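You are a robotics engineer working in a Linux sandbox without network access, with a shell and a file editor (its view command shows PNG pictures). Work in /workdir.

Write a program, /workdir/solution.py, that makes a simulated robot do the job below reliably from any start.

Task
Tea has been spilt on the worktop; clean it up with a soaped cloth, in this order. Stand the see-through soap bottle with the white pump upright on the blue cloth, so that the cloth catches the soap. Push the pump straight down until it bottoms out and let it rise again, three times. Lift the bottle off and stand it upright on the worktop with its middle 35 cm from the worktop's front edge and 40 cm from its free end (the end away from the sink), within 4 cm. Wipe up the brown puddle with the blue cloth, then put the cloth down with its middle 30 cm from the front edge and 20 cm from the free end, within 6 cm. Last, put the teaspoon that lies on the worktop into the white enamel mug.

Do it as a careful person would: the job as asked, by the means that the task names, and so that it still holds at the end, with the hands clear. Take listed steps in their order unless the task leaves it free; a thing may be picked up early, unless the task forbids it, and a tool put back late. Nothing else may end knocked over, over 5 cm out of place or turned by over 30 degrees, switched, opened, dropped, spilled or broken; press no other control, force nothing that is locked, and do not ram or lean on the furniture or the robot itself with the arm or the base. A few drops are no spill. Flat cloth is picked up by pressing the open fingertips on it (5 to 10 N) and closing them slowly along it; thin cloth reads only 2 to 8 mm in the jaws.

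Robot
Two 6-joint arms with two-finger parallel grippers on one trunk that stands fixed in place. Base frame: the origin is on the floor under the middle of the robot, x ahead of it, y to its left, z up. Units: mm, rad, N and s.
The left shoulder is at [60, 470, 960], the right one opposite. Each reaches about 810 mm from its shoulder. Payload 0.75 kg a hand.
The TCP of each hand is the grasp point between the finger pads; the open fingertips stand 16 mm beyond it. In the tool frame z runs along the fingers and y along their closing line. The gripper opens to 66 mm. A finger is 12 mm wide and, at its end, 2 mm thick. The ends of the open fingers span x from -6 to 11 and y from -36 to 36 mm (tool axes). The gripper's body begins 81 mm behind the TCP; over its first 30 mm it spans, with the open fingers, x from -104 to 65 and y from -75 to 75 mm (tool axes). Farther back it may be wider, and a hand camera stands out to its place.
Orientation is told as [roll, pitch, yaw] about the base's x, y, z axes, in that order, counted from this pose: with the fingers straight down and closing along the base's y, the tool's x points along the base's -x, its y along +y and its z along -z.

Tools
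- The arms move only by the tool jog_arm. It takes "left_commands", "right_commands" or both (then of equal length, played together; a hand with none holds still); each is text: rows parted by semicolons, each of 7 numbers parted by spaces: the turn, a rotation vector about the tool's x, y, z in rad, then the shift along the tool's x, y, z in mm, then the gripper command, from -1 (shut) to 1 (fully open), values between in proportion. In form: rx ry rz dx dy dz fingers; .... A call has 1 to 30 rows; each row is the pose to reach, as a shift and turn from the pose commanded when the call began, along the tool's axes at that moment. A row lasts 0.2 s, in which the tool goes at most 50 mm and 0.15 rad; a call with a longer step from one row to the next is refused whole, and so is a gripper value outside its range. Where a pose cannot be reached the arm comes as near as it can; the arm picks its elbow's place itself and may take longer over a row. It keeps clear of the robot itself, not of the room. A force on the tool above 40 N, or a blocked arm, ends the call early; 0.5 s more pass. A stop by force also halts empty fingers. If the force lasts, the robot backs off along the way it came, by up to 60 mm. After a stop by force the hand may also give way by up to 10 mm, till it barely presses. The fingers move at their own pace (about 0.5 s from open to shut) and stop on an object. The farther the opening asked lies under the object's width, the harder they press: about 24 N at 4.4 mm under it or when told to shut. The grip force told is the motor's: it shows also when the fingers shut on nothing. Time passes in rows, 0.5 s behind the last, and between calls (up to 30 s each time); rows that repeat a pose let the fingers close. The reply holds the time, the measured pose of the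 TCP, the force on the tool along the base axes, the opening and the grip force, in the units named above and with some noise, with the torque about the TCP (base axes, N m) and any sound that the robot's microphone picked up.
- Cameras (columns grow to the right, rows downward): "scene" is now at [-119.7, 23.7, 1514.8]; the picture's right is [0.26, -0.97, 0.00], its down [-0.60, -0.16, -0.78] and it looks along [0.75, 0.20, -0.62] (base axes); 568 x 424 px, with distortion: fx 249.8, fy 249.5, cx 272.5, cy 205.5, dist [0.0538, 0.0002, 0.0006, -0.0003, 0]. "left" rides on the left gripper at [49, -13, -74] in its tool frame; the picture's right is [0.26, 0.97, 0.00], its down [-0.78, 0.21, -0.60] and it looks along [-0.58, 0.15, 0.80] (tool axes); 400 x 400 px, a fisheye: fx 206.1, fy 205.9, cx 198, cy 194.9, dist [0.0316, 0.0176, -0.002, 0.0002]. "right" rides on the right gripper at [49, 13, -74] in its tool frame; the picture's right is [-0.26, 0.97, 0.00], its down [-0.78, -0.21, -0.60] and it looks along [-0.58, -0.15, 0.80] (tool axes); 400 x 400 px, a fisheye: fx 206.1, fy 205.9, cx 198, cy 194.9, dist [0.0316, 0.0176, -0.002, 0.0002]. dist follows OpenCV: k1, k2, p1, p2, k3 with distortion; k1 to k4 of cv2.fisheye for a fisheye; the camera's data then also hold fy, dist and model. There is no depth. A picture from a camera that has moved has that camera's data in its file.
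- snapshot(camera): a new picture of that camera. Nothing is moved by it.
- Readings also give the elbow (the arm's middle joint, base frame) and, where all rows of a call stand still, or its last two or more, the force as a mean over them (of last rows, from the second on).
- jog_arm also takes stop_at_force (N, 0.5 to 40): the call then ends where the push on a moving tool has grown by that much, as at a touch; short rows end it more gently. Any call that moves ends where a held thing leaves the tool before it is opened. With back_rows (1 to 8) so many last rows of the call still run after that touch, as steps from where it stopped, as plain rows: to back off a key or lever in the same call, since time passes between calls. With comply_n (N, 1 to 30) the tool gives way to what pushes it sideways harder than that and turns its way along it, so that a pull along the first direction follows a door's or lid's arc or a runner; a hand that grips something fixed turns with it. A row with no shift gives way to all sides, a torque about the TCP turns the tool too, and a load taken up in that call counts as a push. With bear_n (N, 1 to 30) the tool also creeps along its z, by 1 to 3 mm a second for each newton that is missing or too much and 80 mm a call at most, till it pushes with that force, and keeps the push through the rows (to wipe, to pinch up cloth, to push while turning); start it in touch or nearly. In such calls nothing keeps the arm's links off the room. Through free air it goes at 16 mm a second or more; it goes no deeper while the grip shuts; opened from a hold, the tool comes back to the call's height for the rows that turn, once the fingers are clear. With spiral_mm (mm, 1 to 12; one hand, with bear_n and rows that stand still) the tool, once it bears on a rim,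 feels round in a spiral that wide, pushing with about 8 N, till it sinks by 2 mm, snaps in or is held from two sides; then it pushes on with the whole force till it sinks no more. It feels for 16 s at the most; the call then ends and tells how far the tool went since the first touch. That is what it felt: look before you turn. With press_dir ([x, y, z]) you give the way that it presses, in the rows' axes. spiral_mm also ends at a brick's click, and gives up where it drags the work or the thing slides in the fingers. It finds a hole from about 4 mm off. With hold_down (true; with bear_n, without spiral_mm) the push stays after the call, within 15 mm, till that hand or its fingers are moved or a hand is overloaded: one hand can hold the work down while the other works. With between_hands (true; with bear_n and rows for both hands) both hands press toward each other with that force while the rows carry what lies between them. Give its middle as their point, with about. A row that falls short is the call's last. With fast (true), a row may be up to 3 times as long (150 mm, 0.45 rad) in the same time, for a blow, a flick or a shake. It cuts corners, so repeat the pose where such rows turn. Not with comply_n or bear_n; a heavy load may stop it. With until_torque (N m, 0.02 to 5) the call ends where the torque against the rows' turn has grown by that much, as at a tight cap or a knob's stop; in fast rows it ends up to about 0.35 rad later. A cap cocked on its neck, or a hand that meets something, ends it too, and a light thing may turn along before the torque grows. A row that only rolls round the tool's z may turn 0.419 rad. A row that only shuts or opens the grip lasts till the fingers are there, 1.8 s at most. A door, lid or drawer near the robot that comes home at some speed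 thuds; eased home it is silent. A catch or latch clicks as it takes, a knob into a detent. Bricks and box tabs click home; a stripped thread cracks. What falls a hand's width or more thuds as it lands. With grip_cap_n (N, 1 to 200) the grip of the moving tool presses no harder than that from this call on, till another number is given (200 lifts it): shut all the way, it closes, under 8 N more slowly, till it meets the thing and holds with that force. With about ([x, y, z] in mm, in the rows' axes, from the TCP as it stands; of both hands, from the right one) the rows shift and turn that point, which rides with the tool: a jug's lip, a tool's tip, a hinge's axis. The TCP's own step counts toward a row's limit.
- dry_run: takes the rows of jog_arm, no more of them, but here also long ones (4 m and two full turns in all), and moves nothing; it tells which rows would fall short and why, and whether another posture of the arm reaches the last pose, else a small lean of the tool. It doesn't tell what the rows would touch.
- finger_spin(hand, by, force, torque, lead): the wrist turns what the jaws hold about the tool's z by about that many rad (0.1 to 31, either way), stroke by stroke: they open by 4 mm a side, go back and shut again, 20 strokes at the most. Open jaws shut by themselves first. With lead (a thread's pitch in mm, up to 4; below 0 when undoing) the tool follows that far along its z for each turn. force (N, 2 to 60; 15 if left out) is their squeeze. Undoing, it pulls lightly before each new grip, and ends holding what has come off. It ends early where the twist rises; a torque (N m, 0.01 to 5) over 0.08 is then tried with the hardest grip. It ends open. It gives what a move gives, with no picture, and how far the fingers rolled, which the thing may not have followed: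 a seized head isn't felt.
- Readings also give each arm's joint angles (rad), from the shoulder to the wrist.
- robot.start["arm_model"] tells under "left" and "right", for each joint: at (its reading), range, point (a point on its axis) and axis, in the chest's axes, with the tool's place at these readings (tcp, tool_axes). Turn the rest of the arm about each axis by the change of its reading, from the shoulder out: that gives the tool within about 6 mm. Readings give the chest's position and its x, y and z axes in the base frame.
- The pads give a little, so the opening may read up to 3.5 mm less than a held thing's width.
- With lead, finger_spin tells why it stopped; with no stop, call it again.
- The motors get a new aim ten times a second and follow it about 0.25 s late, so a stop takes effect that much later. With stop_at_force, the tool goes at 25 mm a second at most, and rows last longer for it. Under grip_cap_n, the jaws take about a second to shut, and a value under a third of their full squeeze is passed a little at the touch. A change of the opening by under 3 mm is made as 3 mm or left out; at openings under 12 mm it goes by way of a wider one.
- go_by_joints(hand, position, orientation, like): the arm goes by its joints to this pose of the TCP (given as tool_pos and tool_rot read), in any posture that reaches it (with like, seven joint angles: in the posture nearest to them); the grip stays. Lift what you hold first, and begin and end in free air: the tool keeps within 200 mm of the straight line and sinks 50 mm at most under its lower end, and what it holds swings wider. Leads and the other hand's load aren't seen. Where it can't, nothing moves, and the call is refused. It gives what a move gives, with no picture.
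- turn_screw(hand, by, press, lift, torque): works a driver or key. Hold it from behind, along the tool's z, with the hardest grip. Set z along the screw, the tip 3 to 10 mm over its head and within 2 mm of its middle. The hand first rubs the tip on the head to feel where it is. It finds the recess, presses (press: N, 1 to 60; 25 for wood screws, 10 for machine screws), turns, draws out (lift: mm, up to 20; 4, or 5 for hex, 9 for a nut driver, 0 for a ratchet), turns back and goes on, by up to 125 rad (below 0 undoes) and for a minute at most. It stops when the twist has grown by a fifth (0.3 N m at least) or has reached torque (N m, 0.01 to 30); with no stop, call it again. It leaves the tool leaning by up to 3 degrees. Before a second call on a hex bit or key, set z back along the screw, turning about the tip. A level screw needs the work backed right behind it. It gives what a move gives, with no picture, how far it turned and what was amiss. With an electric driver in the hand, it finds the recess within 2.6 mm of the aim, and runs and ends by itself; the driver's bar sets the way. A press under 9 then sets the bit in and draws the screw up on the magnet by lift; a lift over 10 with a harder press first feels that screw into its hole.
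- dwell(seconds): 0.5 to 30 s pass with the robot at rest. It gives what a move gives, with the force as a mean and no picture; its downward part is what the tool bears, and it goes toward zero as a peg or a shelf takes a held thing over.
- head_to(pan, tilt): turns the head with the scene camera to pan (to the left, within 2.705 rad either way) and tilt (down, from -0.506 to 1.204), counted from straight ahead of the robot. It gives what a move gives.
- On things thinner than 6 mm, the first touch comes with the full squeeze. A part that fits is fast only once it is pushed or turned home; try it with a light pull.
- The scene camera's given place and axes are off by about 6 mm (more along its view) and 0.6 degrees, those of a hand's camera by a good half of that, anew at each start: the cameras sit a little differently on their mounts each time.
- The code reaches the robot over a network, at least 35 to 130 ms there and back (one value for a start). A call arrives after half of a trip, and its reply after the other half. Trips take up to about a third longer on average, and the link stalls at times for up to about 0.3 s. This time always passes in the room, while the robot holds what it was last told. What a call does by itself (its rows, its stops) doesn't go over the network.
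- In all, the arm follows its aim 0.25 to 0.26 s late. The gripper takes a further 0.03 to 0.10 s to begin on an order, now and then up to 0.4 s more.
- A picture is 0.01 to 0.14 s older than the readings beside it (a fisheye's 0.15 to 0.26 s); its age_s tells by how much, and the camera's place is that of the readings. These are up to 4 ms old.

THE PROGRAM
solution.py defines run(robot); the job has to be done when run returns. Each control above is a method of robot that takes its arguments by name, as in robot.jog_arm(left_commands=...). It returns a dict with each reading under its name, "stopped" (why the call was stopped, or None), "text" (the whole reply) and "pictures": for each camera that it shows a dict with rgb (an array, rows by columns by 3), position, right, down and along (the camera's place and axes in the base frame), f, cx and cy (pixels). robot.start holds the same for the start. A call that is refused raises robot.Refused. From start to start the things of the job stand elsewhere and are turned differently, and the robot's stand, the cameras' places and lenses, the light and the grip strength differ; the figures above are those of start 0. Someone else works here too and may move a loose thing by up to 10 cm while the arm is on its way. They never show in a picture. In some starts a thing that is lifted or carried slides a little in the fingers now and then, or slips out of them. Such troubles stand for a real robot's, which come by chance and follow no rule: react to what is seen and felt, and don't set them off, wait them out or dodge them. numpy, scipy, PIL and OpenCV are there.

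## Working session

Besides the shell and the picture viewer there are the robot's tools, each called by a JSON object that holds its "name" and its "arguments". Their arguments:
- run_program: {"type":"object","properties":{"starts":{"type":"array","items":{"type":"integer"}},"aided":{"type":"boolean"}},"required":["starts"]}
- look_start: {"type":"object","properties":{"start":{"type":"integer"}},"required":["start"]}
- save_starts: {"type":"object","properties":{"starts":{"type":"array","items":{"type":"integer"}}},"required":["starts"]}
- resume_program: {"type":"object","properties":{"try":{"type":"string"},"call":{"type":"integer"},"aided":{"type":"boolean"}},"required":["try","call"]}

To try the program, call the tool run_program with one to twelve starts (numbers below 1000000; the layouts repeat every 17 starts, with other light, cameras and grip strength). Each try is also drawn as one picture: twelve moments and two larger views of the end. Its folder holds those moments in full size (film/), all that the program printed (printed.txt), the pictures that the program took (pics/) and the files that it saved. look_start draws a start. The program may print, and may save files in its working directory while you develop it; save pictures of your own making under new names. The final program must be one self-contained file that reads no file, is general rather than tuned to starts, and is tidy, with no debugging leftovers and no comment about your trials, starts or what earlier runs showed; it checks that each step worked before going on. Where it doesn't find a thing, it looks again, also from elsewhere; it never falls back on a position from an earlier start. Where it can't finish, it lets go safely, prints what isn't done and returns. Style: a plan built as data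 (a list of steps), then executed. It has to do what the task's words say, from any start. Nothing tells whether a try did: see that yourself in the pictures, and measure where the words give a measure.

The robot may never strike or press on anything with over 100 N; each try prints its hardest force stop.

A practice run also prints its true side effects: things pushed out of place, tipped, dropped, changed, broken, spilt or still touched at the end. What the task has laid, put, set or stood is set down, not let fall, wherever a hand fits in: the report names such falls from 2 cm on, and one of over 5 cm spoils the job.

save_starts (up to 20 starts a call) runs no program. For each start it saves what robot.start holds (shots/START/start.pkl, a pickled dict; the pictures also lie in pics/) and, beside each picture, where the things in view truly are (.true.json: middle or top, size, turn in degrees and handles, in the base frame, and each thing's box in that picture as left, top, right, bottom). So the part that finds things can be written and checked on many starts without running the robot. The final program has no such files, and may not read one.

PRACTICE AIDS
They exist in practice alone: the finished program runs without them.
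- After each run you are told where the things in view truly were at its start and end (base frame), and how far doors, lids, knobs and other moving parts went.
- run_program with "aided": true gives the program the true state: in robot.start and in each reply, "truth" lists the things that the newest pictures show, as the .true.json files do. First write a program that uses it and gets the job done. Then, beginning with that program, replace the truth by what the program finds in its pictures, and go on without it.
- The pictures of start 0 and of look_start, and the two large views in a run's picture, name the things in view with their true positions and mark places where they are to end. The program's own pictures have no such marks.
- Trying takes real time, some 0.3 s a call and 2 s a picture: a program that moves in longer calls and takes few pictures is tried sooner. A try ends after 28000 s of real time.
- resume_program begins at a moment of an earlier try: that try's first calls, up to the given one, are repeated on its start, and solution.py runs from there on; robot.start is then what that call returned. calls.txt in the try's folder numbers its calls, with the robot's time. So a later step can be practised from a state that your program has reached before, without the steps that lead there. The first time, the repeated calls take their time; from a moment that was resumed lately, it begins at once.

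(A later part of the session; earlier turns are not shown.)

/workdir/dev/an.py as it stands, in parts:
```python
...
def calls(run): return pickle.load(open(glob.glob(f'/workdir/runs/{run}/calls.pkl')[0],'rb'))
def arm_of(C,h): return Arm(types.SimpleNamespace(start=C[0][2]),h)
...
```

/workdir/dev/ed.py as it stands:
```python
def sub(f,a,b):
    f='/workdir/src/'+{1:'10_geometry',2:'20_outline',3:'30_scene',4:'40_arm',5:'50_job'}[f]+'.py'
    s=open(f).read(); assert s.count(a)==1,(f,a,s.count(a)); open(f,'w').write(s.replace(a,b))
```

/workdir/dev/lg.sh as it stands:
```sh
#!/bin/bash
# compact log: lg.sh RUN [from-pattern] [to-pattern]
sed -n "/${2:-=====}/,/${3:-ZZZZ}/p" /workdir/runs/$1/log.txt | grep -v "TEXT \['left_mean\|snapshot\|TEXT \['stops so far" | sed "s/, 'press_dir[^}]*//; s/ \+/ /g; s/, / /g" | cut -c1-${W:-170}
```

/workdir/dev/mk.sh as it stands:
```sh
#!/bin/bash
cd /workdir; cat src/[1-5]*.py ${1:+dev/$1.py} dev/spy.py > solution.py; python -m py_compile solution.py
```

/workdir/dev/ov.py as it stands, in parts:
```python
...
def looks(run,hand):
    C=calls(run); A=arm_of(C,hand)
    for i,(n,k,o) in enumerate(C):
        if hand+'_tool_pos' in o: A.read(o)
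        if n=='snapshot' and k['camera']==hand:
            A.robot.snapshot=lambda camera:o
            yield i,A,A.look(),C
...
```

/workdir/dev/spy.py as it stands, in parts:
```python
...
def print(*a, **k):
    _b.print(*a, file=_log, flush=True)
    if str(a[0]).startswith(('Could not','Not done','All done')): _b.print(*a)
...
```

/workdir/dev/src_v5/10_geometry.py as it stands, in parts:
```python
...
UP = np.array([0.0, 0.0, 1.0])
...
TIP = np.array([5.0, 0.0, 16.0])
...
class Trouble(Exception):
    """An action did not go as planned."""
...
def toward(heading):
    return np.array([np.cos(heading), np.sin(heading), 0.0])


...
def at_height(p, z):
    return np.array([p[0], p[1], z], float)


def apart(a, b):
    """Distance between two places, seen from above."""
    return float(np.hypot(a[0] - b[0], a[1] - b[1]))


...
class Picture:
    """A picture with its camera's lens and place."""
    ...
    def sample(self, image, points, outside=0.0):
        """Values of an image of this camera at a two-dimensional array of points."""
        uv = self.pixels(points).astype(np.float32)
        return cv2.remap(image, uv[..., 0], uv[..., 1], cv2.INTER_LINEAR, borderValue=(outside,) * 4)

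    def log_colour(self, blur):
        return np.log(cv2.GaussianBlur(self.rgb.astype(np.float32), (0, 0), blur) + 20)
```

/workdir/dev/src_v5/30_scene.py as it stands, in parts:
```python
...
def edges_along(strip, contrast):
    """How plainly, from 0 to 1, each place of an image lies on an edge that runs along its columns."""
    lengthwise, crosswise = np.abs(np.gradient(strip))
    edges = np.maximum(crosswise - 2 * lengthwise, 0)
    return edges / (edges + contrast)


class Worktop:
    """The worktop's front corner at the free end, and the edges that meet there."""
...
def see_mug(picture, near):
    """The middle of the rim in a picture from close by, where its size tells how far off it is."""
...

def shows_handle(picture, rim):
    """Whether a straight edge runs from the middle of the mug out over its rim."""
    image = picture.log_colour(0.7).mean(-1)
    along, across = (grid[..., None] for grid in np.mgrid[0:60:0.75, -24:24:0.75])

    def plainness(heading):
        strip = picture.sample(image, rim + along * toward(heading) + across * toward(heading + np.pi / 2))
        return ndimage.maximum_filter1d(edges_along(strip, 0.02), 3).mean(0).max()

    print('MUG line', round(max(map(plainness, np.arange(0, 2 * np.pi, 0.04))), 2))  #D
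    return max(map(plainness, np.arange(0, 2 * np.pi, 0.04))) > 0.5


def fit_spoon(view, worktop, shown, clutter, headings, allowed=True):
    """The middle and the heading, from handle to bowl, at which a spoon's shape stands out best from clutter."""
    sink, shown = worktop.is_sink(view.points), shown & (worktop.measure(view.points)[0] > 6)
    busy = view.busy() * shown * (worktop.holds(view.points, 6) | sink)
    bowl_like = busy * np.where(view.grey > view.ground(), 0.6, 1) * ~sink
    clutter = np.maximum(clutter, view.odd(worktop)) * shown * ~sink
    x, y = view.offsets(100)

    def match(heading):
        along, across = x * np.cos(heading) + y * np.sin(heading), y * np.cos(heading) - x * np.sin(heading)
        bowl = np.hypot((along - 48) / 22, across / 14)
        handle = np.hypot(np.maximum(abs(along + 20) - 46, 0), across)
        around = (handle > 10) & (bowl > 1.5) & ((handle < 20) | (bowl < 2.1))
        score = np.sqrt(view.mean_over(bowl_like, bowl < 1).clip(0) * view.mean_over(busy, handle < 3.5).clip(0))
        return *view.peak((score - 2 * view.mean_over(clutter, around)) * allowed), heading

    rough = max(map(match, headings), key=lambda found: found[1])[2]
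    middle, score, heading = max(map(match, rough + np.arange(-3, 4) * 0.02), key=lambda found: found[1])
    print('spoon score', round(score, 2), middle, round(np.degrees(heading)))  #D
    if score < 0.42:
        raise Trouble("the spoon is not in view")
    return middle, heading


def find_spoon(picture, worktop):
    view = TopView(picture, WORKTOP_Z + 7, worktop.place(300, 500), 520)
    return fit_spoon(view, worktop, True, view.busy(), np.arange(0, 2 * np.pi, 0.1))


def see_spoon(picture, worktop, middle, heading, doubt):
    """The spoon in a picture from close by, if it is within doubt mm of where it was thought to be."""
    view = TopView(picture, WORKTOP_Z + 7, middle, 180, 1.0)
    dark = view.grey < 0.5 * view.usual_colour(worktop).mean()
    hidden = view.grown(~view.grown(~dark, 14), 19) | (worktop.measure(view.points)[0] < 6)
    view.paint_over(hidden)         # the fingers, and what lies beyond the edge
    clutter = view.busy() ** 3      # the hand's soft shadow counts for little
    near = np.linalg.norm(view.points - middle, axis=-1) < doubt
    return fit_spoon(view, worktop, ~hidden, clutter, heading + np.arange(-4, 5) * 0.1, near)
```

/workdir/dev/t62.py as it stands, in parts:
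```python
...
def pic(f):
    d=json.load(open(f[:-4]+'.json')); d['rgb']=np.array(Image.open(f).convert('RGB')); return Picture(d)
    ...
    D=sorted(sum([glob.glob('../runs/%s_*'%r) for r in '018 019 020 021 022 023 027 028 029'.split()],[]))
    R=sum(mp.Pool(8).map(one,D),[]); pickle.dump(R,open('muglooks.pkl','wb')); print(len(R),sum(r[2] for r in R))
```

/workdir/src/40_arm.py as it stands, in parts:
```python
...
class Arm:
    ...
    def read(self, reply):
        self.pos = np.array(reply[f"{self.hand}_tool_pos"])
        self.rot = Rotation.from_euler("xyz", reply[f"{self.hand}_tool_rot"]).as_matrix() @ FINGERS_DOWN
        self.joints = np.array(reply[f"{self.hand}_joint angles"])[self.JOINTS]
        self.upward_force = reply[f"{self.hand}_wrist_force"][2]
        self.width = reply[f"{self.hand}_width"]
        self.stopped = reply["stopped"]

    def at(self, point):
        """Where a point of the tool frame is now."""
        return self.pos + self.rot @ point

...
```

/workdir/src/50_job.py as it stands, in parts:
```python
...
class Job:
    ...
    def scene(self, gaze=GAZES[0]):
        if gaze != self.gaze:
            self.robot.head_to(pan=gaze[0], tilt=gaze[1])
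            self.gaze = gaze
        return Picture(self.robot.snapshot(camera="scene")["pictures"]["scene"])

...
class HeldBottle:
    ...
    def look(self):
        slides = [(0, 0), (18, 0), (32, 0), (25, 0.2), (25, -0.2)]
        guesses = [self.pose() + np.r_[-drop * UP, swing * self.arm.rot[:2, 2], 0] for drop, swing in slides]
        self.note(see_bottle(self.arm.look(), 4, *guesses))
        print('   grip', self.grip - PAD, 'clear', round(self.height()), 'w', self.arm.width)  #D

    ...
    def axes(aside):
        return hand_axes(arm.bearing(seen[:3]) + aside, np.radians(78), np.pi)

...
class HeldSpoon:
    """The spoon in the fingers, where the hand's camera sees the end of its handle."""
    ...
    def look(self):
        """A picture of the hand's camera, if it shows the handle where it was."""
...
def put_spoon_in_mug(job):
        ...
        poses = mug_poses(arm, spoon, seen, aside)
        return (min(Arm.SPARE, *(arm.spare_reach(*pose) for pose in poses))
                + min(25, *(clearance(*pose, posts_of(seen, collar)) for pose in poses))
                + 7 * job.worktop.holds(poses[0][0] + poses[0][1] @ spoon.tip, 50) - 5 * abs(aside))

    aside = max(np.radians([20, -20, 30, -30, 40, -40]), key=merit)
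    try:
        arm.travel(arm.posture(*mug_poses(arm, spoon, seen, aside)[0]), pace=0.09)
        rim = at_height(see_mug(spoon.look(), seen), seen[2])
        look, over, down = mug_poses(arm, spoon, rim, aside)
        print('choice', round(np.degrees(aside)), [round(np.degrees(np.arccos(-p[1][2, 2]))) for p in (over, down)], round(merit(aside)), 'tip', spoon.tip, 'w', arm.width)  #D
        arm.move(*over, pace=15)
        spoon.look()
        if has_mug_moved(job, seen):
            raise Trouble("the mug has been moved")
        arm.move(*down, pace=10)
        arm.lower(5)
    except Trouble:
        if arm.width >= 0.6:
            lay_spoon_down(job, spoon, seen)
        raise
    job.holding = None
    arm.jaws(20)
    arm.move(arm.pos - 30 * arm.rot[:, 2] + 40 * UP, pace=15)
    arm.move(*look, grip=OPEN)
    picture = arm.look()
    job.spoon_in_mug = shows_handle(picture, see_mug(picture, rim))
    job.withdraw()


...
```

View /workdir/dev/z.png

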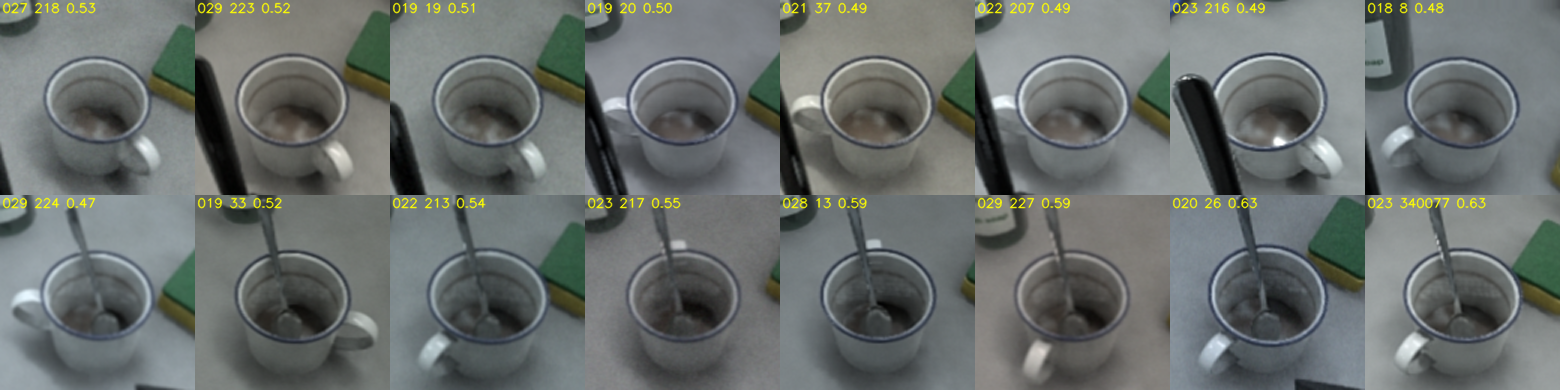

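```bash
cd /workdir/dev; cat > t64.py <<'E'
from t62 import *
R=pickle.load(open('muglooks.pkl','rb')); H=np.arange(0,2*np.pi,0.04)
def v_new(P,rim,lo=0,hi=72,n=4,c=0.01,blur=0.7,wid=24,mf=5,mode='min'):
    image=P.log_colour(blur).mean(-1)
    along,across=(g[...,None] for g in np.mgrid[lo:hi:(hi-lo)/80,-wid:wid:0.75])
    def plain(h):
        strip=P.sample(image,rim+along*toward(h)+across*toward(h+np.pi/2))
        seg=strip.reshape(n,-1,strip.shape[1])
        if mode=='min':
            e=np.abs(np.gradient(seg.mean(1),axis=1)); return ndimage.maximum_filter1d(e,mf).min(0).max()
        if mode=='ridge':
            m=np.median(seg,1); e=np.abs(ndimage.gaussian_filter1d(m,2,axis=1,order=2)); return ndimage.maximum_filter1d(e,mf).min(0).max()*10
        if mode=='ridge2':
            m=ndimage.gaussian_filter1d(np.median(seg,1),1,axis=1); a,b=m[:,8:-8]-m[:,:-16],m[:,8:-8]-m[:,16:]
            e=np.minimum(abs(a),abs(b))*(a*b>0); e=ndimage.maximum_filter1d(e,mf); return np.sqrt(e).mean(0).max()
        if mode=='edges':
            return ndimage.maximum_filter1d(edges_along(strip,c),mf).mean(0).max()
    return max(map(plain,H))
Ps=[pic(f) for f,_,_ in R]; held=np.array([r[2] for r in R])
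for kw in eval(sys.argv[1]):
    s=np.array([v_new(P,r[1],**kw) for P,r in zip(Ps,R)])
    print(kw,'empty',np.sort(s[held])[[40,-4,-3,-2,-1]].round(3).tolist(),'spoon',np.sort(s[~held])[[0,1,2,3,40]].round(3).tolist(),flush=True)
E
time python t64.py "[dict(mode='min'),dict(mode='ridge'),dict(mode='ridge2'),dict(mode='edges',lo=15,hi=80,c=0.02,mf=3),dict(mode='ridge',lo=10,hi=80,n=2),dict(mode='ridge2',lo=10,hi=80,n=5)]"
```

```text
{'mode': 'min'} empty [0.02500000037252903, 0.04800000041723251, 0.05000000074505806, 0.05299999937415123, 0.05700000002980232] spoon [0.024000000208616257, 0.026000000536441803, 0.03200000151991844, 0.03200000151991844, 0.07000000029802322]
{'mode': 'ridge'} empty [0.07100000232458115, 0.1080000028014183, 0.10899999737739563, 0.11699999868869781, 0.12099999934434891] spoon [0.06800000369548798, 0.0689999982714653, 0.07000000029802322, 0.07599999755620956, 0.16500000655651093]
{'mode': 'ridge2'} empty [0.3449999988079071, 0.40700000524520874, 0.40799999237060547, 0.41600000858306885, 0.4269999861717224] spoon [0.32499998807907104, 0.3479999899864197, 0.3840000033378601, 0.41200000047683716, 0.5320000052452087]
{'mode': 'edges', 'lo': 15, 'hi': 80, 'c': 0.02, 'mf': 3} empty [0.4410000145435333, 0.5429999828338623, 0.5450000166893005, 0.550000011920929, 0.5540000200271606] spoon [0.527999997138977, 0.6150000095367432, 0.6380000114440918, 0.6539999842643738, 0.7820000052452087]
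{'mode': 'ridge', 'lo': 10, 'hi': 80, 'n': 2} empty [0.1080000028014183, 0.16300000250339508, 0.18299999833106995, 0.20900000631809235, 0.3319999873638153] spoon [0.12999999523162842, 0.14800000190734863, 0.15000000596046448, 0.1509999930858612, 0.2669999897480011]
{'mode': 'ridge2', 'lo': 10, 'hi': 80, 'n': 5} empty [0.32899999618530273, 0.4129999876022339, 0.4259999990463257, 0.43799999356269836, 0.44200000166893005] spoon [0.3190000057220459, 0.38999998569488525, 0.4399999976158142, 0.46700000762939453, 0.5580000281333923]
real	1m2.218s
user	1m1.493s
sys	0m0.912s
```

```bash
cd /workdir/dev; cat > t65.py <<'E'
from t62 import *
R=pickle.load(open('muglooks.pkl','rb')); H=np.arange(0,2*np.pi,0.04)
def strips(P,rim,lo,hi,c,blur,wid):
    image=P.log_colour(blur).mean(-1)
    along,across=(g[...,None] for g in np.mgrid[lo:hi:0.75,-wid:wid:0.75])
    return np.array([edges_along(P.sample(image,rim+along*toward(h)+across*toward(h+np.pi/2)),c) for h in H])
def new(a,b,g,mf):
    return ndimage.maximum_filter1d(np.maximum(a-ndimage.maximum_filter(b,(1,g,g)),0),mf).mean(1).max()
pairs=[(p,q) for p,q in zip(R,R[1:]) if p[2] and not q[2] and p[0][:-14]==q[0][:-14]]
for lo,hi,c,blur,wid,g,mf in eval(sys.argv[1]):
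    S=[]
    for p,q in pairs:
        b,a=(strips(pic(r[0]),r[1],lo,hi,c,blur,wid) for r in (p,q)); S.append((new(b,a,g,mf),new(a,b,g,mf)))
    S=np.sort(np.array(S,float),0); print((lo,hi,c,blur,wid,g,mf),len(S),'empty',S[[40,-4,-3,-2,-1],0].round(2).tolist(),'spoon',S[[0,1,2,3,40],1].round(2).tolist(),flush=True)
E
time python t65.py "[(0,60,.02,.7,24,3,3),(10,75,.02,.7,20,3,3),(10,75,.02,.7,20,5,3),(10,75,.04,.7,20,5,3),(10,75,.02,1.,20,5,3),(15,85,.02,.7,20,5,3)]"
```

```text
(0, 60, 0.02, 0.7, 24, 3, 3) 79 empty [0.22, 0.31, 0.31, 0.34, 0.35] spoon [0.42, 0.48, 0.48, 0.52, 0.72]
(10, 75, 0.02, 0.7, 20, 3, 3) 79 empty [0.2, 0.34, 0.34, 0.38, 0.39] spoon [0.44, 0.48, 0.52, 0.56, 0.72]
(10, 75, 0.02, 0.7, 20, 5, 3) 79 empty [0.13, 0.26, 0.3, 0.32, 0.34] spoon [0.39, 0.46, 0.46, 0.51, 0.67]
(10, 75, 0.04, 0.7, 20, 5, 3) 79 empty [0.11, 0.21, 0.25, 0.3, 0.32] spoon [0.32, 0.37, 0.39, 0.43, 0.6]
(10, 75, 0.02, 1.0, 20, 5, 3) 79 empty [0.14, 0.25, 0.31, 0.34, 0.39] spoon [0.39, 0.45, 0.46, 0.47, 0.67]
(15, 85, 0.02, 0.7, 20, 5, 3) 79 empty [0.14, 0.27, 0.36, 0.39, 0.41] spoon [0.41, 0.46, 0.48, 0.5, 0.69]
real	1m20.620s
user	1m19.241s
sys	0m0.903s
```

```bash
cd /workdir/dev; python - <<'E'
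from ed import sub
s=open('/workdir/src/30_scene.py').read()
a=s.index('def shows_handle'); b=s.index('def fit_spoon')
sub(3,s[a:b],'''def spokes(picture, rim):
    """How plainly edges run outward from the middle of the mug, by heading, place along it and place across it."""
    image = picture.log_colour(0.7).mean(-1)
    along, across = (grid[..., None] for grid in np.mgrid[10:75:0.75, -20:20:0.75])
    return np.array([edges_along(picture.sample(image, rim + along * way + across * np.cross(UP, way)), 0.02)
                     for way in map(toward, np.arange(0, 2 * np.pi, 0.04))])


def shows_handle(now, before):
    """Whether, among the spokes of the mug, a straight edge has come up that runs out over its rim."""
    new = np.maximum(now - ndimage.maximum_filter(before, (1, 5, 5)), 0)
    print('MUG line', round(ndimage.maximum_filter1d(new, 3).mean(1).max(), 2))  #D
    return ndimage.maximum_filter1d(new, 3).mean(1).max() > 0.3


''')
sub(5,'''        rim = at_height(see_mug(spoon.look(), seen), seen[2])
''','''        picture = spoon.look()
        found = see_mug(picture, seen)
        rim, empty = at_height(found, seen[2]), spokes(picture, found)
''')
sub(5,"shows_handle(picture, see_mug(picture, rim))","shows_handle(spokes(picture, see_mug(picture, rim)), empty)")
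sub(3,'''    near = np.linalg.norm(view.points - middle, axis=-1) < doubt
    return fit_spoon(view, worktop, ~hidden, clutter, heading + np.arange(-4, 5) * 0.1, near)
''','''    along, across = ((view.points - middle) @ toward(heading + turned) for turned in (0, np.pi / 2))
    in_line = (abs(along) < 100) & (abs(across) < doubt)    # moved along itself, it would still half fit its old place
    found, heading = fit_spoon(view, worktop, ~hidden, clutter, heading + np.arange(-4, 5) * 0.1, in_line)
    if apart(found, middle) > doubt:
        raise Trouble("the spoon is not where it was expected")
    return found, heading
''')
E
cat > t66.py <<'E'
from t62 import *
import re
num=lambda s:np.array(re.findall(r'-?\d+\.?\d*',s),float)
def one(d):
    run=os.path.basename(d); C=calls(run); L=open(d+'/log.txt').read().split('\n'); out=[]
    with contextlib.redirect_stdout(io.StringIO()):
        W=Worktop(Picture([o for n,k,o in C if n=='snapshot'][0]['pictures']['scene']))
        pics={i:P for i,A,P,_ in looks(run,'right')}
    last=0; prev=None; k=0
    for l in L:
        m=re.match(r'  #(\d+)',l)
        if m: last=int(m.group(1))
        if l.startswith('spoon score'):
            v=num(l)
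            if last in pics and prev is not None:
                b=io.StringIO()
                with contextlib.redirect_stdout(b):
                    try: see_spoon(pics[last],W,prev[1:4],np.radians(prev[4]),(55,25)[min(k,1)]); ok=True
                    except Trouble: ok=False
                w=num(b.getvalue()); k+=1
                out.append((run,last,k,v[0],w[0],round(apart(v[1:3],w[1:3])),round(apart(prev[1:3],w[1:3])),ok))
            else: k=0
            prev=v
    return out
if __name__=='__main__':
    D=sorted(sum([glob.glob('../runs/%s_*'%r) for r in '018 019 020 021 027 028'.split()],[]))
    R=sum(mp.Pool(2).map(one,D),[]); print(len(R)); print(sorted(float(r[4]) for r in R if r[-1])[:10], sorted((r[2],r[6]) for r in R if r[-1] and r[6]>(40,15)[r[2]>1]))
    for r in R: 
        if r[5]>3 or not r[-1]: print(*r)
E
time python t66.py
cat > t67.py <<'E'
from t62 import *
d='../runs/029_start226/pics/'
S=sorted(glob.glob(d+'*scene.png')); W=Worktop(pic(S[1]))
m,h=find_spoon(pic(d+'215_scene.png'),W); m,h=see_spoon(pic(d+'217_right.png'),W,m,h,55)
try: see_spoon(pic(d+'219_right.png'),W,m,h,25)
except Trouble as t: print(t)
E
python t67.py
```

```text
152
[0.51, 0.52, 0.53, 0.54, 0.54, 0.6, 0.62, 0.63, 0.63, 0.64] []
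018_start1 135 2 0.47 0.13 43 36 False
018_start4 178 2 0.52 0.2 73 70 False
019_start22 136 2 0.69 0.1 28 43 False
019_start29 148 2 0.35 0.23 91 48 False
019_start29 157 2 0.43 0.53 106 3 True
019_start29 166 2 0.43 0.51 109 4 True
019_start29 175 2 0.44 0.54 108 3 True
019_start29 184 2 0.43 0.52 107 4 True
019_start29 193 2 0.44 0.54 107 2 True
019_start30 138 2 0.78 0.82 1 75 False
020_start18 162 2 0.05 0.27 60 53 False
020_start28 159 1 0.84 0.84 4 12 True
021_start44 134 2 0.0 0.23 33 43 False
027_start218 143 2 0.28 0.61 29 53 False
028_start218 140 2 0.72 0.72 4 6 True
edge 0.51961476
edge 0.4396457
spoon score 0.6 [ 317.6 -155.   917. ] 58
spoon score 0.89 [ 329.6 -159.   917. ] 62
spoon score 0.85 [353.6 -93.  917. ] 62
the spoon is not where it was expected
real	0m49.201s
user	1m28.079s
sys	0m3.785s
```

```bash
cd /workdir/dev; cat > t68.py <<'E'
from t62 import *
C=calls('028_start21'); A=arm_of(C,'right')
i=[i for i,(n,k,o) in enumerate(C) if n=='snapshot' and k['camera']=='right'][0]
A.read([o for _,_,o in C[:i] if 'right_tool_pos' in o][-1]); P0=Picture(C[i][2]['pictures']['right']); off=(P0.eye-A.pos)@A.rot; ax=A.rot.T@P0.axes
for f,h in (('029_start226/pics/229_right.png',62),('029_start224/pics/173_right.png',-18)):
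    P=pic('../runs/'+f); A.rot=P.axes@np.linalg.inv(ax); A.pos=P.eye-A.rot@off; A.width=5; A.camera_error=None
    d=json.load(open('../runs/'+f[:-4]+'.json')); d['rgb']=P.rgb; A.robot.snapshot=lambda camera:{'pictures':{'right':d}}
    A.camera_error=np.array([4,0,-6.]); s=HeldSpoon(A,A.at(TIP),np.radians(h),(0.3,0)); print(f,s.edges.max())
E
python t68.py; grep -l "ref 0.37\|ref 0.46\|ref 0.56" ../runs/*/log.txt
```

```text
029_start226/pics/229_right.png 0.07976558
029_start224/pics/173_right.png 0.8362039
../runs/019_start26/log.txt
../runs/020_start26/log.txt
../runs/020_start48/log.txt
```

```bash
cd /workdir/dev; python - <<'E'
from ed import sub
sub(5,'''        self.trail = []                                             # postures on the way to the mug
''','''        self.trail = []                                             # postures on the way to the mug
        if self.edges.max() < 0.22:
            raise Trouble("the handle's end does not stand out of the fingers")
''')
sub(5,'''    job.holding = arm
    spoon = HeldSpoon(arm, middle, heading, leans)
''','''    spoon = HeldSpoon(arm, middle, heading, leans)
    job.holding = arm
''')
E
./mk.sh
```

```text
(no output)
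```

{"name": "run_program", "arguments": {"starts": [224,226,233,234], "aided": true}}

```text
start 224: the program ran to its end; ended at 315 s after 165 calls; force stops 0; side effects: none; picture: runs/030_start224/film.png
truly, at the start (base frame, mm): soap pump bottle middle [450.0, 120.0, 991.0], turned 90.0 degrees; microfibre cloth middle [446.0, 341.0, 913.0], its own corners [[589.0, 215.0, 913.0], [575.0, 474.0, 913.0], [312.0, 463.0, 913.0], [327.0, 204.0, 914.0]], 100% lying open; soap pump middle [441.0, 120.0, 1104.0], slid to -0.0 (shut 0.0, open 13.0); left sink unit worktop top [588.0, 193.0, 910.0], turned -90.0 degrees; teaspoon middle [387.0, -5.0, 917.0], turned -18.0 degrees; enamel mug middle [560.0, -33.0, 950.0], turned 133.0 degrees; soap pump collar middle [450.0, 120.0, 997.0], turned 90.0 degrees; tap spout middle [750.0, -480.0, 1182.0], turned to 0.0 degrees (shut 0.0, open 60.0)
truly, at the end (base frame, mm): soap pump bottle middle [619.0, 187.0, 991.0], turned 142.0 degrees; microfibre cloth middle [584.0, 354.0, 924.0], its own corners [[565.0, 238.0, 913.0], [594.0, 438.0, 912.0], [494.0, 445.0, 913.0], [514.0, 262.0, 914.0]], 40% lying open; soap pump middle [614.0, 180.0, 1104.0], slid to -0.0 (shut 0.0, open 13.0); left sink unit worktop top [588.0, 193.0, 910.0], turned -90.0 degrees; teaspoon middle [581.0, -29.0, 968.0], turned -114.0 degrees; enamel mug middle [560.0, -33.0, 950.0], turned 133.0 degrees; soap pump collar middle [619.0, 187.0, 997.0], turned 142.0 degrees; tap spout middle [750.0, -480.0, 1182.0], turned to 0.0 degrees (shut 0.0, open 60.0)
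truly, parts that move: soap pump slides from 0 (shut) to 13 (open) mm: -0 at the start, -0 to 13 on the way, -0 at the end; tap spout turns from 0 (shut) to 60 (open) degrees: 0 at the start, 0 to 0 on the way, 0 at the end; glass cleaner trigger turns from 0 (shut) to 20 (open) degrees: -0 at the start, -0 to -0 on the way, -0 at the end; sink unit cupboard door turns from 0 (shut) to 94 (open) degrees: 0 at the start, 0 to 0 on the way, 0 at the end
All done.

start 226: the program ran to its end; ended at 431 s after 231 calls; force stops 3, the hardest at 40 N; side effects: none; picture: runs/030_start226/film.png
truly, at the start (base frame, mm): soap pump bottle middle [450.0, 20.0, 991.0], turned 90.0 degrees; microfibre cloth middle [446.0, 241.0, 913.0], its own corners [[589.0, 115.0, 913.0], [575.0, 374.0, 913.0], [312.0, 363.0, 913.0], [327.0, 104.0, 914.0]], 100% lying open; soap pump middle [441.0, 20.0, 1104.0], slid to -0.0 (shut 0.0, open 13.0); left sink unit worktop top [588.0, 93.0, 910.0], turned -90.0 degrees; teaspoon middle [320.0, -161.0, 917.0], turned 59.0 degrees; enamel mug middle [559.0, -152.0, 950.0], turned 162.0 degrees
truly, at the end (base frame, mm): soap pump bottle middle [625.0, 73.0, 991.0], turned 140.0 degrees; microfibre cloth middle [577.0, 270.0, 922.0], its own corners [[557.0, 139.0, 913.0], [595.0, 389.0, 913.0], [483.0, 357.0, 913.0], [491.0, 191.0, 914.0]], 44% lying open; soap pump middle [619.0, 66.0, 1104.0], slid to -0.0 (shut 0.0, open 13.0); left sink unit worktop top [588.0, 93.0, 910.0], turned -90.0 degrees; teaspoon middle [590.0, -147.0, 969.0], turned -137.0 degrees; enamel mug middle [559.0, -152.0, 950.0], turned 162.0 degrees
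truly, parts that move: soap pump slides from 0 (shut) to 13 (open) mm: -0 at the start, -0 to 13 on the way, -0 at the end; glass cleaner trigger turns from 0 (shut) to 20 (open) degrees: -0 at the start, -0 to -0 on the way, -0 at the end; sink unit cupboard door turns from 0 (shut) to 94 (open) degrees: 0 at the start, 0 to 0 on the way, 0 at the end
All done.

start 233: the program ran to its end; ended at 312 s after 169 calls; force stops 0; side effects: none; picture: runs/030_start233/film.png
truly, at the start (base frame, mm): soap pump bottle middle [450.0, 20.0, 991.0], turned 90.0 degrees; microfibre cloth middle [446.0, 241.0, 913.0], its own corners [[589.0, 115.0, 913.0], [575.0, 374.0, 913.0], [312.0, 363.0, 913.0], [327.0, 104.0, 914.0]], 100% lying open; soap pump middle [441.0, 20.0, 1104.0], slid to -0.0 (shut 0.0, open 13.0); left sink unit worktop top [588.0, 93.0, 910.0], turned -90.0 degrees; teaspoon middle [332.0, -166.0, 917.0], turned -74.0 degrees; enamel mug middle [461.0, -108.0, 950.0], turned -90.0 degrees
truly, at the end (base frame, mm): soap pump bottle middle [611.0, 58.0, 991.0], turned 122.0 degrees; microfibre cloth middle [563.0, 244.0, 924.0], its own corners [[571.0, 104.0, 913.0], [625.0, 294.0, 913.0], [481.0, 359.0, 913.0], [479.0, 166.0, 915.0]], 43% lying open; soap pump middle [603.0, 53.0, 1104.0], slid to -0.0 (shut 0.0, open 13.0); left sink unit worktop top [588.0, 93.0, 910.0], turned -90.0 degrees; teaspoon middle [464.0, -77.0, 966.0], turned -133.0 degrees; enamel mug middle [461.0, -108.0, 950.0], turned -90.0 degrees
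truly, parts that move: soap pump slides from 0 (shut) to 13 (open) mm: -0 at the start, -0 to 13 on the way, -0 at the end; glass cleaner trigger turns from 0 (shut) to 20 (open) degrees: -0 at the start, -0 to -0 on the way, -0 at the end; sink unit cupboard door turns from 0 (shut) to 94 (open) degrees: 0 at the start, 0 to 0 on the way, 0 at the end
All done.

start 234: the program ran to its end; ended at 340 s after 174 calls; force stops 0; side effects: none; picture: runs/030_start234/film.png
truly, at the start (base frame, mm): soap pump bottle middle [450.0, 20.0, 991.0], turned 90.0 degrees; microfibre cloth middle [446.0, 241.0, 913.0], its own corners [[589.0, 115.0, 913.0], [575.0, 374.0, 913.0], [312.0, 363.0, 913.0], [327.0, 104.0, 914.0]], 100% lying open; soap pump middle [441.0, 20.0, 1104.0], slid to -0.0 (shut 0.0, open 13.0); left sink unit worktop top [588.0, 93.0, 910.0], turned -90.0 degrees; teaspoon middle [342.0, -4.0, 917.0], turned -72.0 degrees; enamel mug middle [558.0, -120.0, 950.0], turned 44.0 degrees
truly, at the end (base frame, mm): soap pump bottle middle [634.0, 65.0, 991.0], turned 132.0 degrees; microfibre cloth middle [585.0, 253.0, 923.0], its own corners [[588.0, 108.0, 915.0], [594.0, 307.0, 912.0], [482.0, 346.0, 913.0], [522.0, 167.0, 914.0]], 43% lying open; soap pump middle [628.0, 58.0, 1104.0], slid to -0.0 (shut 0.0, open 13.0); left sink unit worktop top [588.0, 93.0, 910.0], turned -90.0 degrees; teaspoon middle [554.0, -109.0, 970.0], turned -124.0 degrees; enamel mug middle [558.0, -120.0, 950.0], turned 44.0 degrees
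truly, parts that move: soap pump slides from 0 (shut) to 13 (open) mm: -0 at the start, -0 to 13 on the way, -0 at the end; glass cleaner trigger turns from 0 (shut) to 20 (open) degrees: -0 at the start, -0 to -0 on the way, -0 at the end; sink unit cupboard door turns from 0 (shut) to 94 (open) degrees: 0 at the start, 0 to 0 on the way, 0 at the end
Could not put the spoon into the mug: the fingers did not close on the spoon's handle
All done.
```

```bash
cd /workdir/dev; grep -h "MUG line\|^handle" ../runs/030_*/log.txt | tr '\n' ';'; echo; W=120 ./lg.sh 030_start226 "stand the bottle at" "wipe up" | grep -v "miss\|in hand" | sed 's/the force on the tool.*//' | head -120
```

```text
handle 1.1 ref 0.83;handle 1.1 ref 0.83;MUG line 0.54;handle 0.9 ref 0.82;handle 0.72 ref 0.82;MUG line 0.67;handle 1.1 ref 0.86;handle 1.11 ref 0.86;MUG line 0.68;handle 0.98 ref 0.88;handle 1.0 ref 0.88;MUG line 0.65;
===== stand the bottle at its place
bottle score 0.41 [ 445.55 283.96 1114. ]
BOTTLE off [-180.09 201.25]
bottle score 0.42 [ 445.55 283.96 1114. ]
 #140 t248.0 L jog30 [345.3 407.3 1101.4] F [10.7 6.6 2.0] w 66.1 
bottle fit [ 439.11 271.84 1072.97] [ 0. -4. 232.] 0.42
 #142 t250.9 L jog7 [384.4 335.3 1084.7] F [-12.6 3.2 -3.2] w 66.1 
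bottle fit [ 440.68 269.3 1073.19] [ -4. -6. 232.] 0.39
 #144 t253.4 L jog5 [418.8 296.8 1073.5] F [-12.9 3.5 -1.5] w 66.1 
bottle fit [ 440.46 269.52 1073.58] [ -1. -4. 232.] 0.36
 #146 t255.9 L jog5 [438.9 269.2 1070.7] F [-13.2 5.1 -2.6] w 66.1 
bottle fit [ 439.94 270.47 1073.84] [ 1. -2. 232.] 0.35
scene error [ -5.61 -13.48 0. ]
 #148 t258.4 L jog3 [439.8 268.6 1071.6] F [-11.5 2.3 0.3] w 27.7 
 #149 t260.0 L jog5 [440.8 268.8 1107.4] F [6.9 0.6 -10.8] w 27.7 
bottle fit [ 439.07 269.65 1109.97] [ 3. -3. -125.] 0.35
 grip [-0.7 0.68 -2.14] clear 36 w 27.7
 #151 t265.8 L jog8 [485.1 220.9 1107.5] F [-14.8 8.0 -6.2] w 27.7 
bottle fit [ 483.4 221.26 1109.42] [ 2. -3. -129.] 0.34
 grip [-1.25 1. -1.63] clear 36 w 27.7
 #153 t271.7 L jog8 [528.2 171.3 1107.1] F [-15.0 8.6 -7.6] w 27.7 
bottle fit [ 526.72 172. 1109.11] [ 2. -3. -125.] 0.33
 grip [-1.21 0.64 -1.76] clear 35 w 27.7
 #155 t277.4 L jog8 [572.0 121.7 1106.5] F [-17.3 9.2 -6.3] w 27.7 
bottle fit [ 570.35 122.51 1108.59] [ 3. -3. -122.] 0.38
 grip [-1.15 0.71 -1.95] clear 35 w 27.7
 #157 t283.1 L jog8 [615.6 71.7 1106.5] F [-21.1 13.3 -6.2] w 27.7 
bottle fit [ 614.18 71.97 1108.44] [ 3. -3. -122.] 0.38
 grip [-1.21 0.87 -1.37] clear 35 w 27.7
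 #159 t288.0 L jog4 [623.2 69.5 1088.4] F [-20.2 10.9 -2.4] w 27.7 
bottle fit [ 621.81 70.06 1090.56] [ 2. -3. -124.] 0.38
 grip [-1.03 0.67 -1.6 ] clear 17 w 27.7
 #161 t293.0 L jog3 [623.3 69.8 1085.1] F [3.4 -2.8 1.1] w 27.7 
 #162 t294.0 L jog2 [623.3 70.3 1081.9] F [4.2 -3.3 1.4] w 27.7 
 #163 t295.1 L jog2 [623.4 70.3 1080.4] F [1.3 -1.7 1.0] w 27.7 
 #164 t296.1 L jog2 [623.3 70.4 1077.3] F [3.2 -3.0 1.4] w 27.7 
 #165 t297.1 L jog2 [622.9 70.6 1074.2] F [3.5 -2.6 1.6] w 27.7 
 #166 t298.2 L jog2 [622.9 71.0 1070.8] F [2.9 -2.5 1.9] w 27.7 
 #167 t299.2 L jog2 [623.1 70.8 1069.1] F [3.0 -2.3 2.7] w 27.7 
 #168 t300.3 L jog2 [623.5 71.2 1069.0] F [3.9 -2.1 4.0] w 27.7 
 #169 t301.7 L jog3 [623.7 71.4 1069.5] F [8.3 -3.0 2.6] w 47.7 
bottle fit [ 623.54 72.69 1070.26] [ 2. -2. -123.] 0.41
 grip [-2.42 -0.69 -1.21] clear -4 w 47.7
 way [-2.42 -0.69 -1.21] -2.2
 #171 t306.6 L jog3 [622.5 70.8 1066.6] F [-1.6 0.4 1.8] w 65.7 
 #172 t308.4 L jog6 [568.3 140.8 1060.2] F [18.5 -9.6 -3.0] w 65.7 
 #173 t315.1 L jog30 [297.2 471.6 1157.5] F [-1.5 -1.3 -10.1] w 65.7 
 #174 t315.9 L jog1 [297.1 471.6 1158.3] F [-1.0 -1.4 -10.2] w 65.7 
bottle score 0.55 [ 627.55 79.96 1114. ]
BOTTLE off [ 1.91 -2.75]
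===== wipe up the puddle
```

```bash
cd /workdir/dev; W=120 ./lg.sh 030_start234 "put the spoon into" "Could not" | head -40; W=120 ./lg.sh 028_start21 "put the spoon into" "Could not" | grep "  *#" | head -14; grep -c "did not close on the spoon" ../runs/0{18,19,20,21,22,23,27,28,29}_*/printed.txt | grep -v ":0"
```

```text
===== put the spoon into the mug
mug score 0.47 [ 538.8 -132.68 990. ]
bottle score 0.45 [ 616.8 61.32 1114. ]
spoon score 0.5 [329.39 -10.18 917. ] 290
leans [ 0.1 -0. ] 106
 #131 t263.1 R jog23 [317.7 -43.7 1043.1] F [-12.6 -24.2 -11.3] w 66.0 
 miss [2.27 1.29 1.67]
camera [-2.9 5.46 11.86] 0.54
spoon score 0.83 [333.39 -1.18 917. ] 290
 #133 t266.4 R jog10 [335.0 -7.5 959.8] F [-10.6 -17.1 -3.5] w 66.0 
 miss [-0.56 -0.33 -1.62]
spoon score 0.7 [336.39 -8.18 917. ] 286
 #135 t268.2 R jog4 [338.4 -17.6 933.3] F [15.0 26.1 1.8] w 26.0 
 miss [ 0.2 -3.31 -5.12]
 #136 t269.2 R jog2 [338.4 -17.7 930.9] F [16.0 28.7 2.4] w 26.0 
 #137 t270.2 R jog2 [338.7 -17.3 929.2] F [15.1 26.0 2.5] w 26.0 
 #138 t271.2 R jog2 [339.0 -17.1 927.9] F [13.2 25.6 1.8] w 26.0 
 #139 t272.2 R jog2 [339.2 -17.2 926.6] F [14.5 26.0 4.7] w 26.0 
 #140 t273.3 R jog2 [339.3 -17.2 926.6] F [14.3 25.2 5.9] w 26.3 
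 #141 t275.3 R jog6 [339.4 -17.8 927.6] F [-2.8 -2.2 0.8] w 0.0 
Could not put the spoon into the mug: the fingers did not close on the spoon's handle
 #132 t244.5 R jog24 [330.5 -45.5 1043.0] F [-14.1 -24.4 -10.4] w 66.0 
 #134 t247.7 R jog10 [352.0 -17.3 959.2] F [-14.4 -23.5 -5.3] w 66.0 
 #136 t249.4 R jog4 [359.1 -10.8 938.2] F [-14.9 -23.7 -3.9] w 26.0 
 #137 t250.4 R jog2 [360.4 -9.3 936.8] F [-5.2 -9.2 1.0] w 26.0 
 #138 t251.3 R jog2 [361.2 -8.3 936.5] F [4.3 5.8 6.2] w 26.0 
 #139 t253.1 R jog6 [360.9 -9.9 937.3] F [-15.5 -25.3 -6.2] w 0.0 
../runs/018_start4/printed.txt:1
../runs/028_start21/printed.txt:1
```

```bash
cd /workdir/dev; grep -n "stopped in\|=====\|on cloth" ../runs/030_start226/log.txt | cut -c1-110; W=110 ./lg.sh 030_start226 "stand the bottle on" "push the pump" | grep -v "miss\|in hand" | sed 's/the force on the tool.*//' | sed -n '14,110p'
```

```text
1:===== look over the worktop
8:===== stand the bottle on the cloth
12:on cloth -94 -91 nozzle 180
131:  #50 t89.4 L jog4 [467.3, 264.3, 1096.1] F [-1.8, 2.5, -2.2] w 47.5  stopped in row 3 (left hand): the fo
132:     TEXT ['stops so far: 1, the hardest at 40 N', 'stopped in row 3 (left hand): the force on the tool pa
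158:on cloth 79 17 nozzle 198
254:  #96 t171.6 L jog4 [449.1, 279.9, 1097.3] F [-2.7, 1.2, 0.3] w 47.3  stopped in row 4 (left hand): the fo
255:     TEXT ['left_mean force: [-5.41, -0.2, 39.57]', 'right_mean force: [-0.1, -0.3, 0.76]', 'stops so far:
275:  #103 t180.2 L jog4 [445.5, 282.8, 1098.9] F [-3.5, 1.2, 1.4] w 47.3  stopped in row 4 (left hand): the f
276:     TEXT ['left_mean force: [-5.03, 1.12, 38.51]', 'right_mean force: [0.19, -0.72, 0.59]', 'stops so far
288:on cloth 116 96 nozzle 238
289:===== push the pump three times
293:on cloth 117 96 nozzle 238
363:===== stand the bottle at its place
468:===== wipe up the puddle
511:===== put the cloth down at its place
528:===== put the spoon into the mug
604:===== see that the bottle is still at its place
608:===== see that the cloth is still at its place
scene error [-2.83 -3.73 0. ]
 #16 t19.2 L jog3 [449.1 21.2 1067.5] F [-12.6 10.9 0.7] w 28.6 
 #17 t21.1 L jog6 [448.7 20.5 1101.7] F [0.7 0.0 -8.8] w 24.5 
bottle fit [ 439.38 22.13 1078.65] [ -3. 11. -168.] 0.31
 grip [-25.56 10.34 2.2 ] clear 8 w 24.5
 #19 t27.6 L jog7 [455.2 18.9 1129.8] F [1.8 0.9 -14.4] w 24.5 
bottle fit [ 450.73 20.56 1104.66] [ -0. -1. -167.] 0.3
 grip [-26.08 10.48 3.48] clear 34 w 24.5
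 #21 t34.2 L jog10 [458.7 105.3 1133.5] F [18.8 -11.3 -4.2] w 24.5 
bottle fit [ 449.96 108.88 1110.54] [ 2. 6. -162.] 0.29
 grip [-24.46 12.42 -1.3 ] clear 40 w 24.5
 #23 t39.7 L jog5 [457.2 99.4 1132.7] F [2.2 -1.0 2.6] w 24.5 
bottle fit [ 455.51 99.03 1107.48] [ -3. -7. -155.] 0.28
 grip [-26.01 9.91 3.34] clear 37 w 24.5
 #25 t46.4 L jog10 [466.2 189.5 1128.0] F [17.3 -8.3 -3.5] w 24.5 
bottle fit [ 458.22 190.49 1104.14] [ 1. 5. -145.] 0.27
 grip [-25.3 11.68 0.69] clear 33 w 24.5
 #27 t53.2 L jog9 [471.1 273.4 1129.7] F [17.1 -3.5 -3.0] w 24.5 
bottle fit [ 465.54 271.56 1105.06] [ -0. 2. -128.] 0.27
 grip [-25.73 10.69 3.28] clear 34 w 24.5
 #29 t58.7 L jog4 [472.9 267.9 1113.5] F [1.5 1.1 2.0] w 24.7 
bottle fit [ 467.49 266.07 1088.65] [ -0. 1. -129.] 0.27
 grip [-25.8 10.9 3.32] clear 18 w 24.7
 #31 t63.9 L jog3 [472.2 267.0 1111.1] F [1.6 0.7 2.4] w 24.7 
 #32 t65.0 L jog2 [472.6 267.3 1108.9] F [0.4 -1.6 3.1] w 24.7 
 #33 t66.0 L jog2 [472.5 267.5 1104.7] F [-0.3 1.4 2.4] w 24.7 
 #34 t67.1 L jog2 [471.4 266.1 1102.3] F [0.2 -4.1 1.2] w 24.7 
 #35 t68.1 L jog2 [471.8 266.2 1099.0] F [0.7 -2.8 3.3] w 24.7 
 #36 t69.2 L jog2 [472.0 266.2 1097.3] F [2.3 -2.9 5.2] w 24.7 
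 #37 t70.2 L jog2 [471.8 266.0 1096.8] F [1.8 -1.7 5.2] w 24.7 
 #38 t72.5 L jog3 [471.9 266.1 1097.1] F [2.0 0.1 1.7] w 47.7 
bottle fit [ 455.82 260.94 1072.77] [ 0. 2. -134.] 0.32
 grip [-24.26 20.45 -2.63] clear 2 w 47.7
 way [-24.26 20.45 -2.63] -27.2
 #40 t77.8 L jog4 [471.6 265.3 1095.4] F [0.9 -2.0 13.9] w 47.5 
bottle fit [ 455.97 259.07 1071.88] [ 1. 1. -134.] 0.31
 way [-23.62 20.16 -2.14] -26.4
 #42 t80.2 L jog4 [470.8 264.8 1095.2] F [-0.7 -1.6 18.9] w 47.5 
bottle fit [ 455.12 258.46 1071.61] [ 1. 1. -133.] 0.32
 way [-23.71 20.18 -2.59] -26.5
 #44 t82.5 L jog4 [469.8 264.4 1094.8] F [-3.2 -1.9 24.7] w 47.5 
bottle fit [ 454.12 258.55 1071.45] [ 1. 1. -133.] 0.31
 way [-23.62 19.71 -3.42] -26.2
 #46 t84.9 L jog4 [468.6 264.7 1095.1] F [-4.7 -2.2 32.1] w 47.3 
bottle fit [ 453.9 257.96 1071.01] [ 1. -1. -132.] 0.32
 way [-24.08 19.76 -2.65] -27.0
 #48 t87.4 L jog4 [468.3 264.7 1095.1] F [-8.2 -1.6 36.4] w 47.3 
bottle fit [ 453.88 258.03 1070.94] [ 1. -0. -131.] 0.32
 way [-24.17 19.46 -3.04] -27.1
 #50 t89.4 L jog4 [467.3 264.3 1096.1] F [-1.8 2.5 -2.2] w 47.5 stopped in row 3 (left hand): the force on the
 way [-25.41 18.51 -2.76] -28.1
 #51 t90.8 L jog4 [467.2 264.4 1097.0] F [-0.4 -1.7 10.5] w 47.5 
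bottle fit [ 453.55 258.14 1071.99] [ 1. -0. -131.] 0.33
 way [-25. 18.84 -3.46] -27.9
 #53 t93.3 L jog4 [466.9 264.6 1096.8] F [1.1 -0.7 16.6] w 47.5 
bottle fit [ 453.17 258.15 1071.44] [ 1. -0. -130.] 0.34
 #55 t95.8 L jog3 [466.9 264.8 1096.7] F [0.8 0.1 13.7] w 65.2 
 #56 t97.7 L jog6 [399.7 323.1 1093.1] F [13.6 -6.8 7.6] w 65.3 
 #57 t104.4 L jog30 [301.9 470.5 1152.5] F [-10.8 -2.0 -13.3] w 65.5 
 #58 t105.2 L jog1 [302.0 470.6 1152.7] F [-10.4 -1.9 -12.1] w 65.5 
bottle score 0.32 [ 369.55 281.96 1114. ]
on cloth 79 17 nozzle 198
bottle score 0.33 [ 369.55 281.96 1114. ]
 #63 t112.3 L jog26 [307.9 426.3 1098.2] F [10.5 8.9 1.6] w 65.5 
bottle fit [ 362.82 275.71 1072.78] [ -0. -3. 206.] 0.39
 #65 t115.1 L jog6 [327.0 350.8 1084.8] F [8.7 6.0 1.3] w 65.5 
bottle fit [ 364. 274.54 1073.04] [ 0. -4. 212.] 0.36
 #67 t117.7 L jog5 [349.0 306.8 1079.4] F [-13.0 1.6 -2.9] w 65.5 
bottle fit [ 364.03 274.69 1073.09] [ -3. -4. 205.] 0.36
 #69 t120.6 L jog6 [364.2 275.0 1069.7] F [-11.4 3.9 -1.8] w 65.5 
bottle fit [ 363.64 275.15 1073.28] [ 0. -2. 204.] 0.37
scene error [-5.91 -6.8 0. ]
 #71 t123.0 L jog3 [364.7 274.8 1070.2] F [-12.6 0.7 0.1] w 27.7 
 #72 t124.6 L jog5 [364.2 274.4 1104.2] F [1.1 0.7 -13.7] w 27.7 
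bottle fit [ 363.16 275.43 1107.85] [ 2. -3. -153.] 0.37
 grip [ 0.43 0.38 -1.89] clear 35 w 27.7
 #74 t131.8 L jog11 [438.8 285.3 1108.2] F [-13.7 5.8 -7.7] w 24.5 
bottle fit [ 429.53 281.45 1085.25] [ -9. 7. -127.] 0.31
 grip [-25.77 10.39 -1.11] clear 12 w 24.5
 #76 t138.2 L jog7 [444.5 285.2 1129.8] F [4.2 1.1 -14.2] w 24.5 
bottle fit [ 436.62 286.13 1106.32] [ 0. 3. -132.] 0.29
 grip [-25.27 10.48 -2.93] clear 33 w 24.5
 #78 t144.0 L jog4 [450.6 280.1 1116.9] F [1.4 0.4 3.7] w 24.5 
bottle fit [ 442.52 280.74 1092.61] [ -0. 3. -132.] 0.29
 grip [-26.02 10.81 -2.95] clear 19 w 24.5
 #80 t149.4 L jog3 [450.1 279.9 1113.7] F [0.9 -1.5 3.9] w 24.5 
 #81 t150.5 L jog2 [450.3 279.9 1110.5] F [0.8 -0.3 4.2] w 24.7 
 #82 t151.5 L jog2 [450.5 279.7 1107.2] F [0.9 -0.8 3.2] w 24.7 
 #83 t152.6 L jog2 [450.7 279.8 1103.8] F [0.1 -1.6 4.4] w 24.7 
 #84 t153.6 L jog2 [450.4 279.9 1101.4] F [1.6 0.5 3.1] w 24.7 
 #85 t154.7 L jog2 [450.7 279.5 1099.0] F [0.6 -0.8 4.3] w 24.7 
 #86 t155.7 L jog2 [450.7 279.3 1097.6] F [0.7 -1.0 6.0] w 24.7 
 #87 t156.8 L jog2 [450.5 279.2 1096.8] F [1.1 -0.1 6.8] w 24.7 
 #88 t159.1 L jog3 [450.9 279.5 1097.3] F [2.4 -0.2 1.0] w 47.5 
bottle fit [ 436.93 273.67 1071.75] [ 1. -2. -131.] 0.34
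 grip [-25. 19.68 -3.23] clear -2 w 47.5
 way [-25. 19.68 -3.23] -28.4
```

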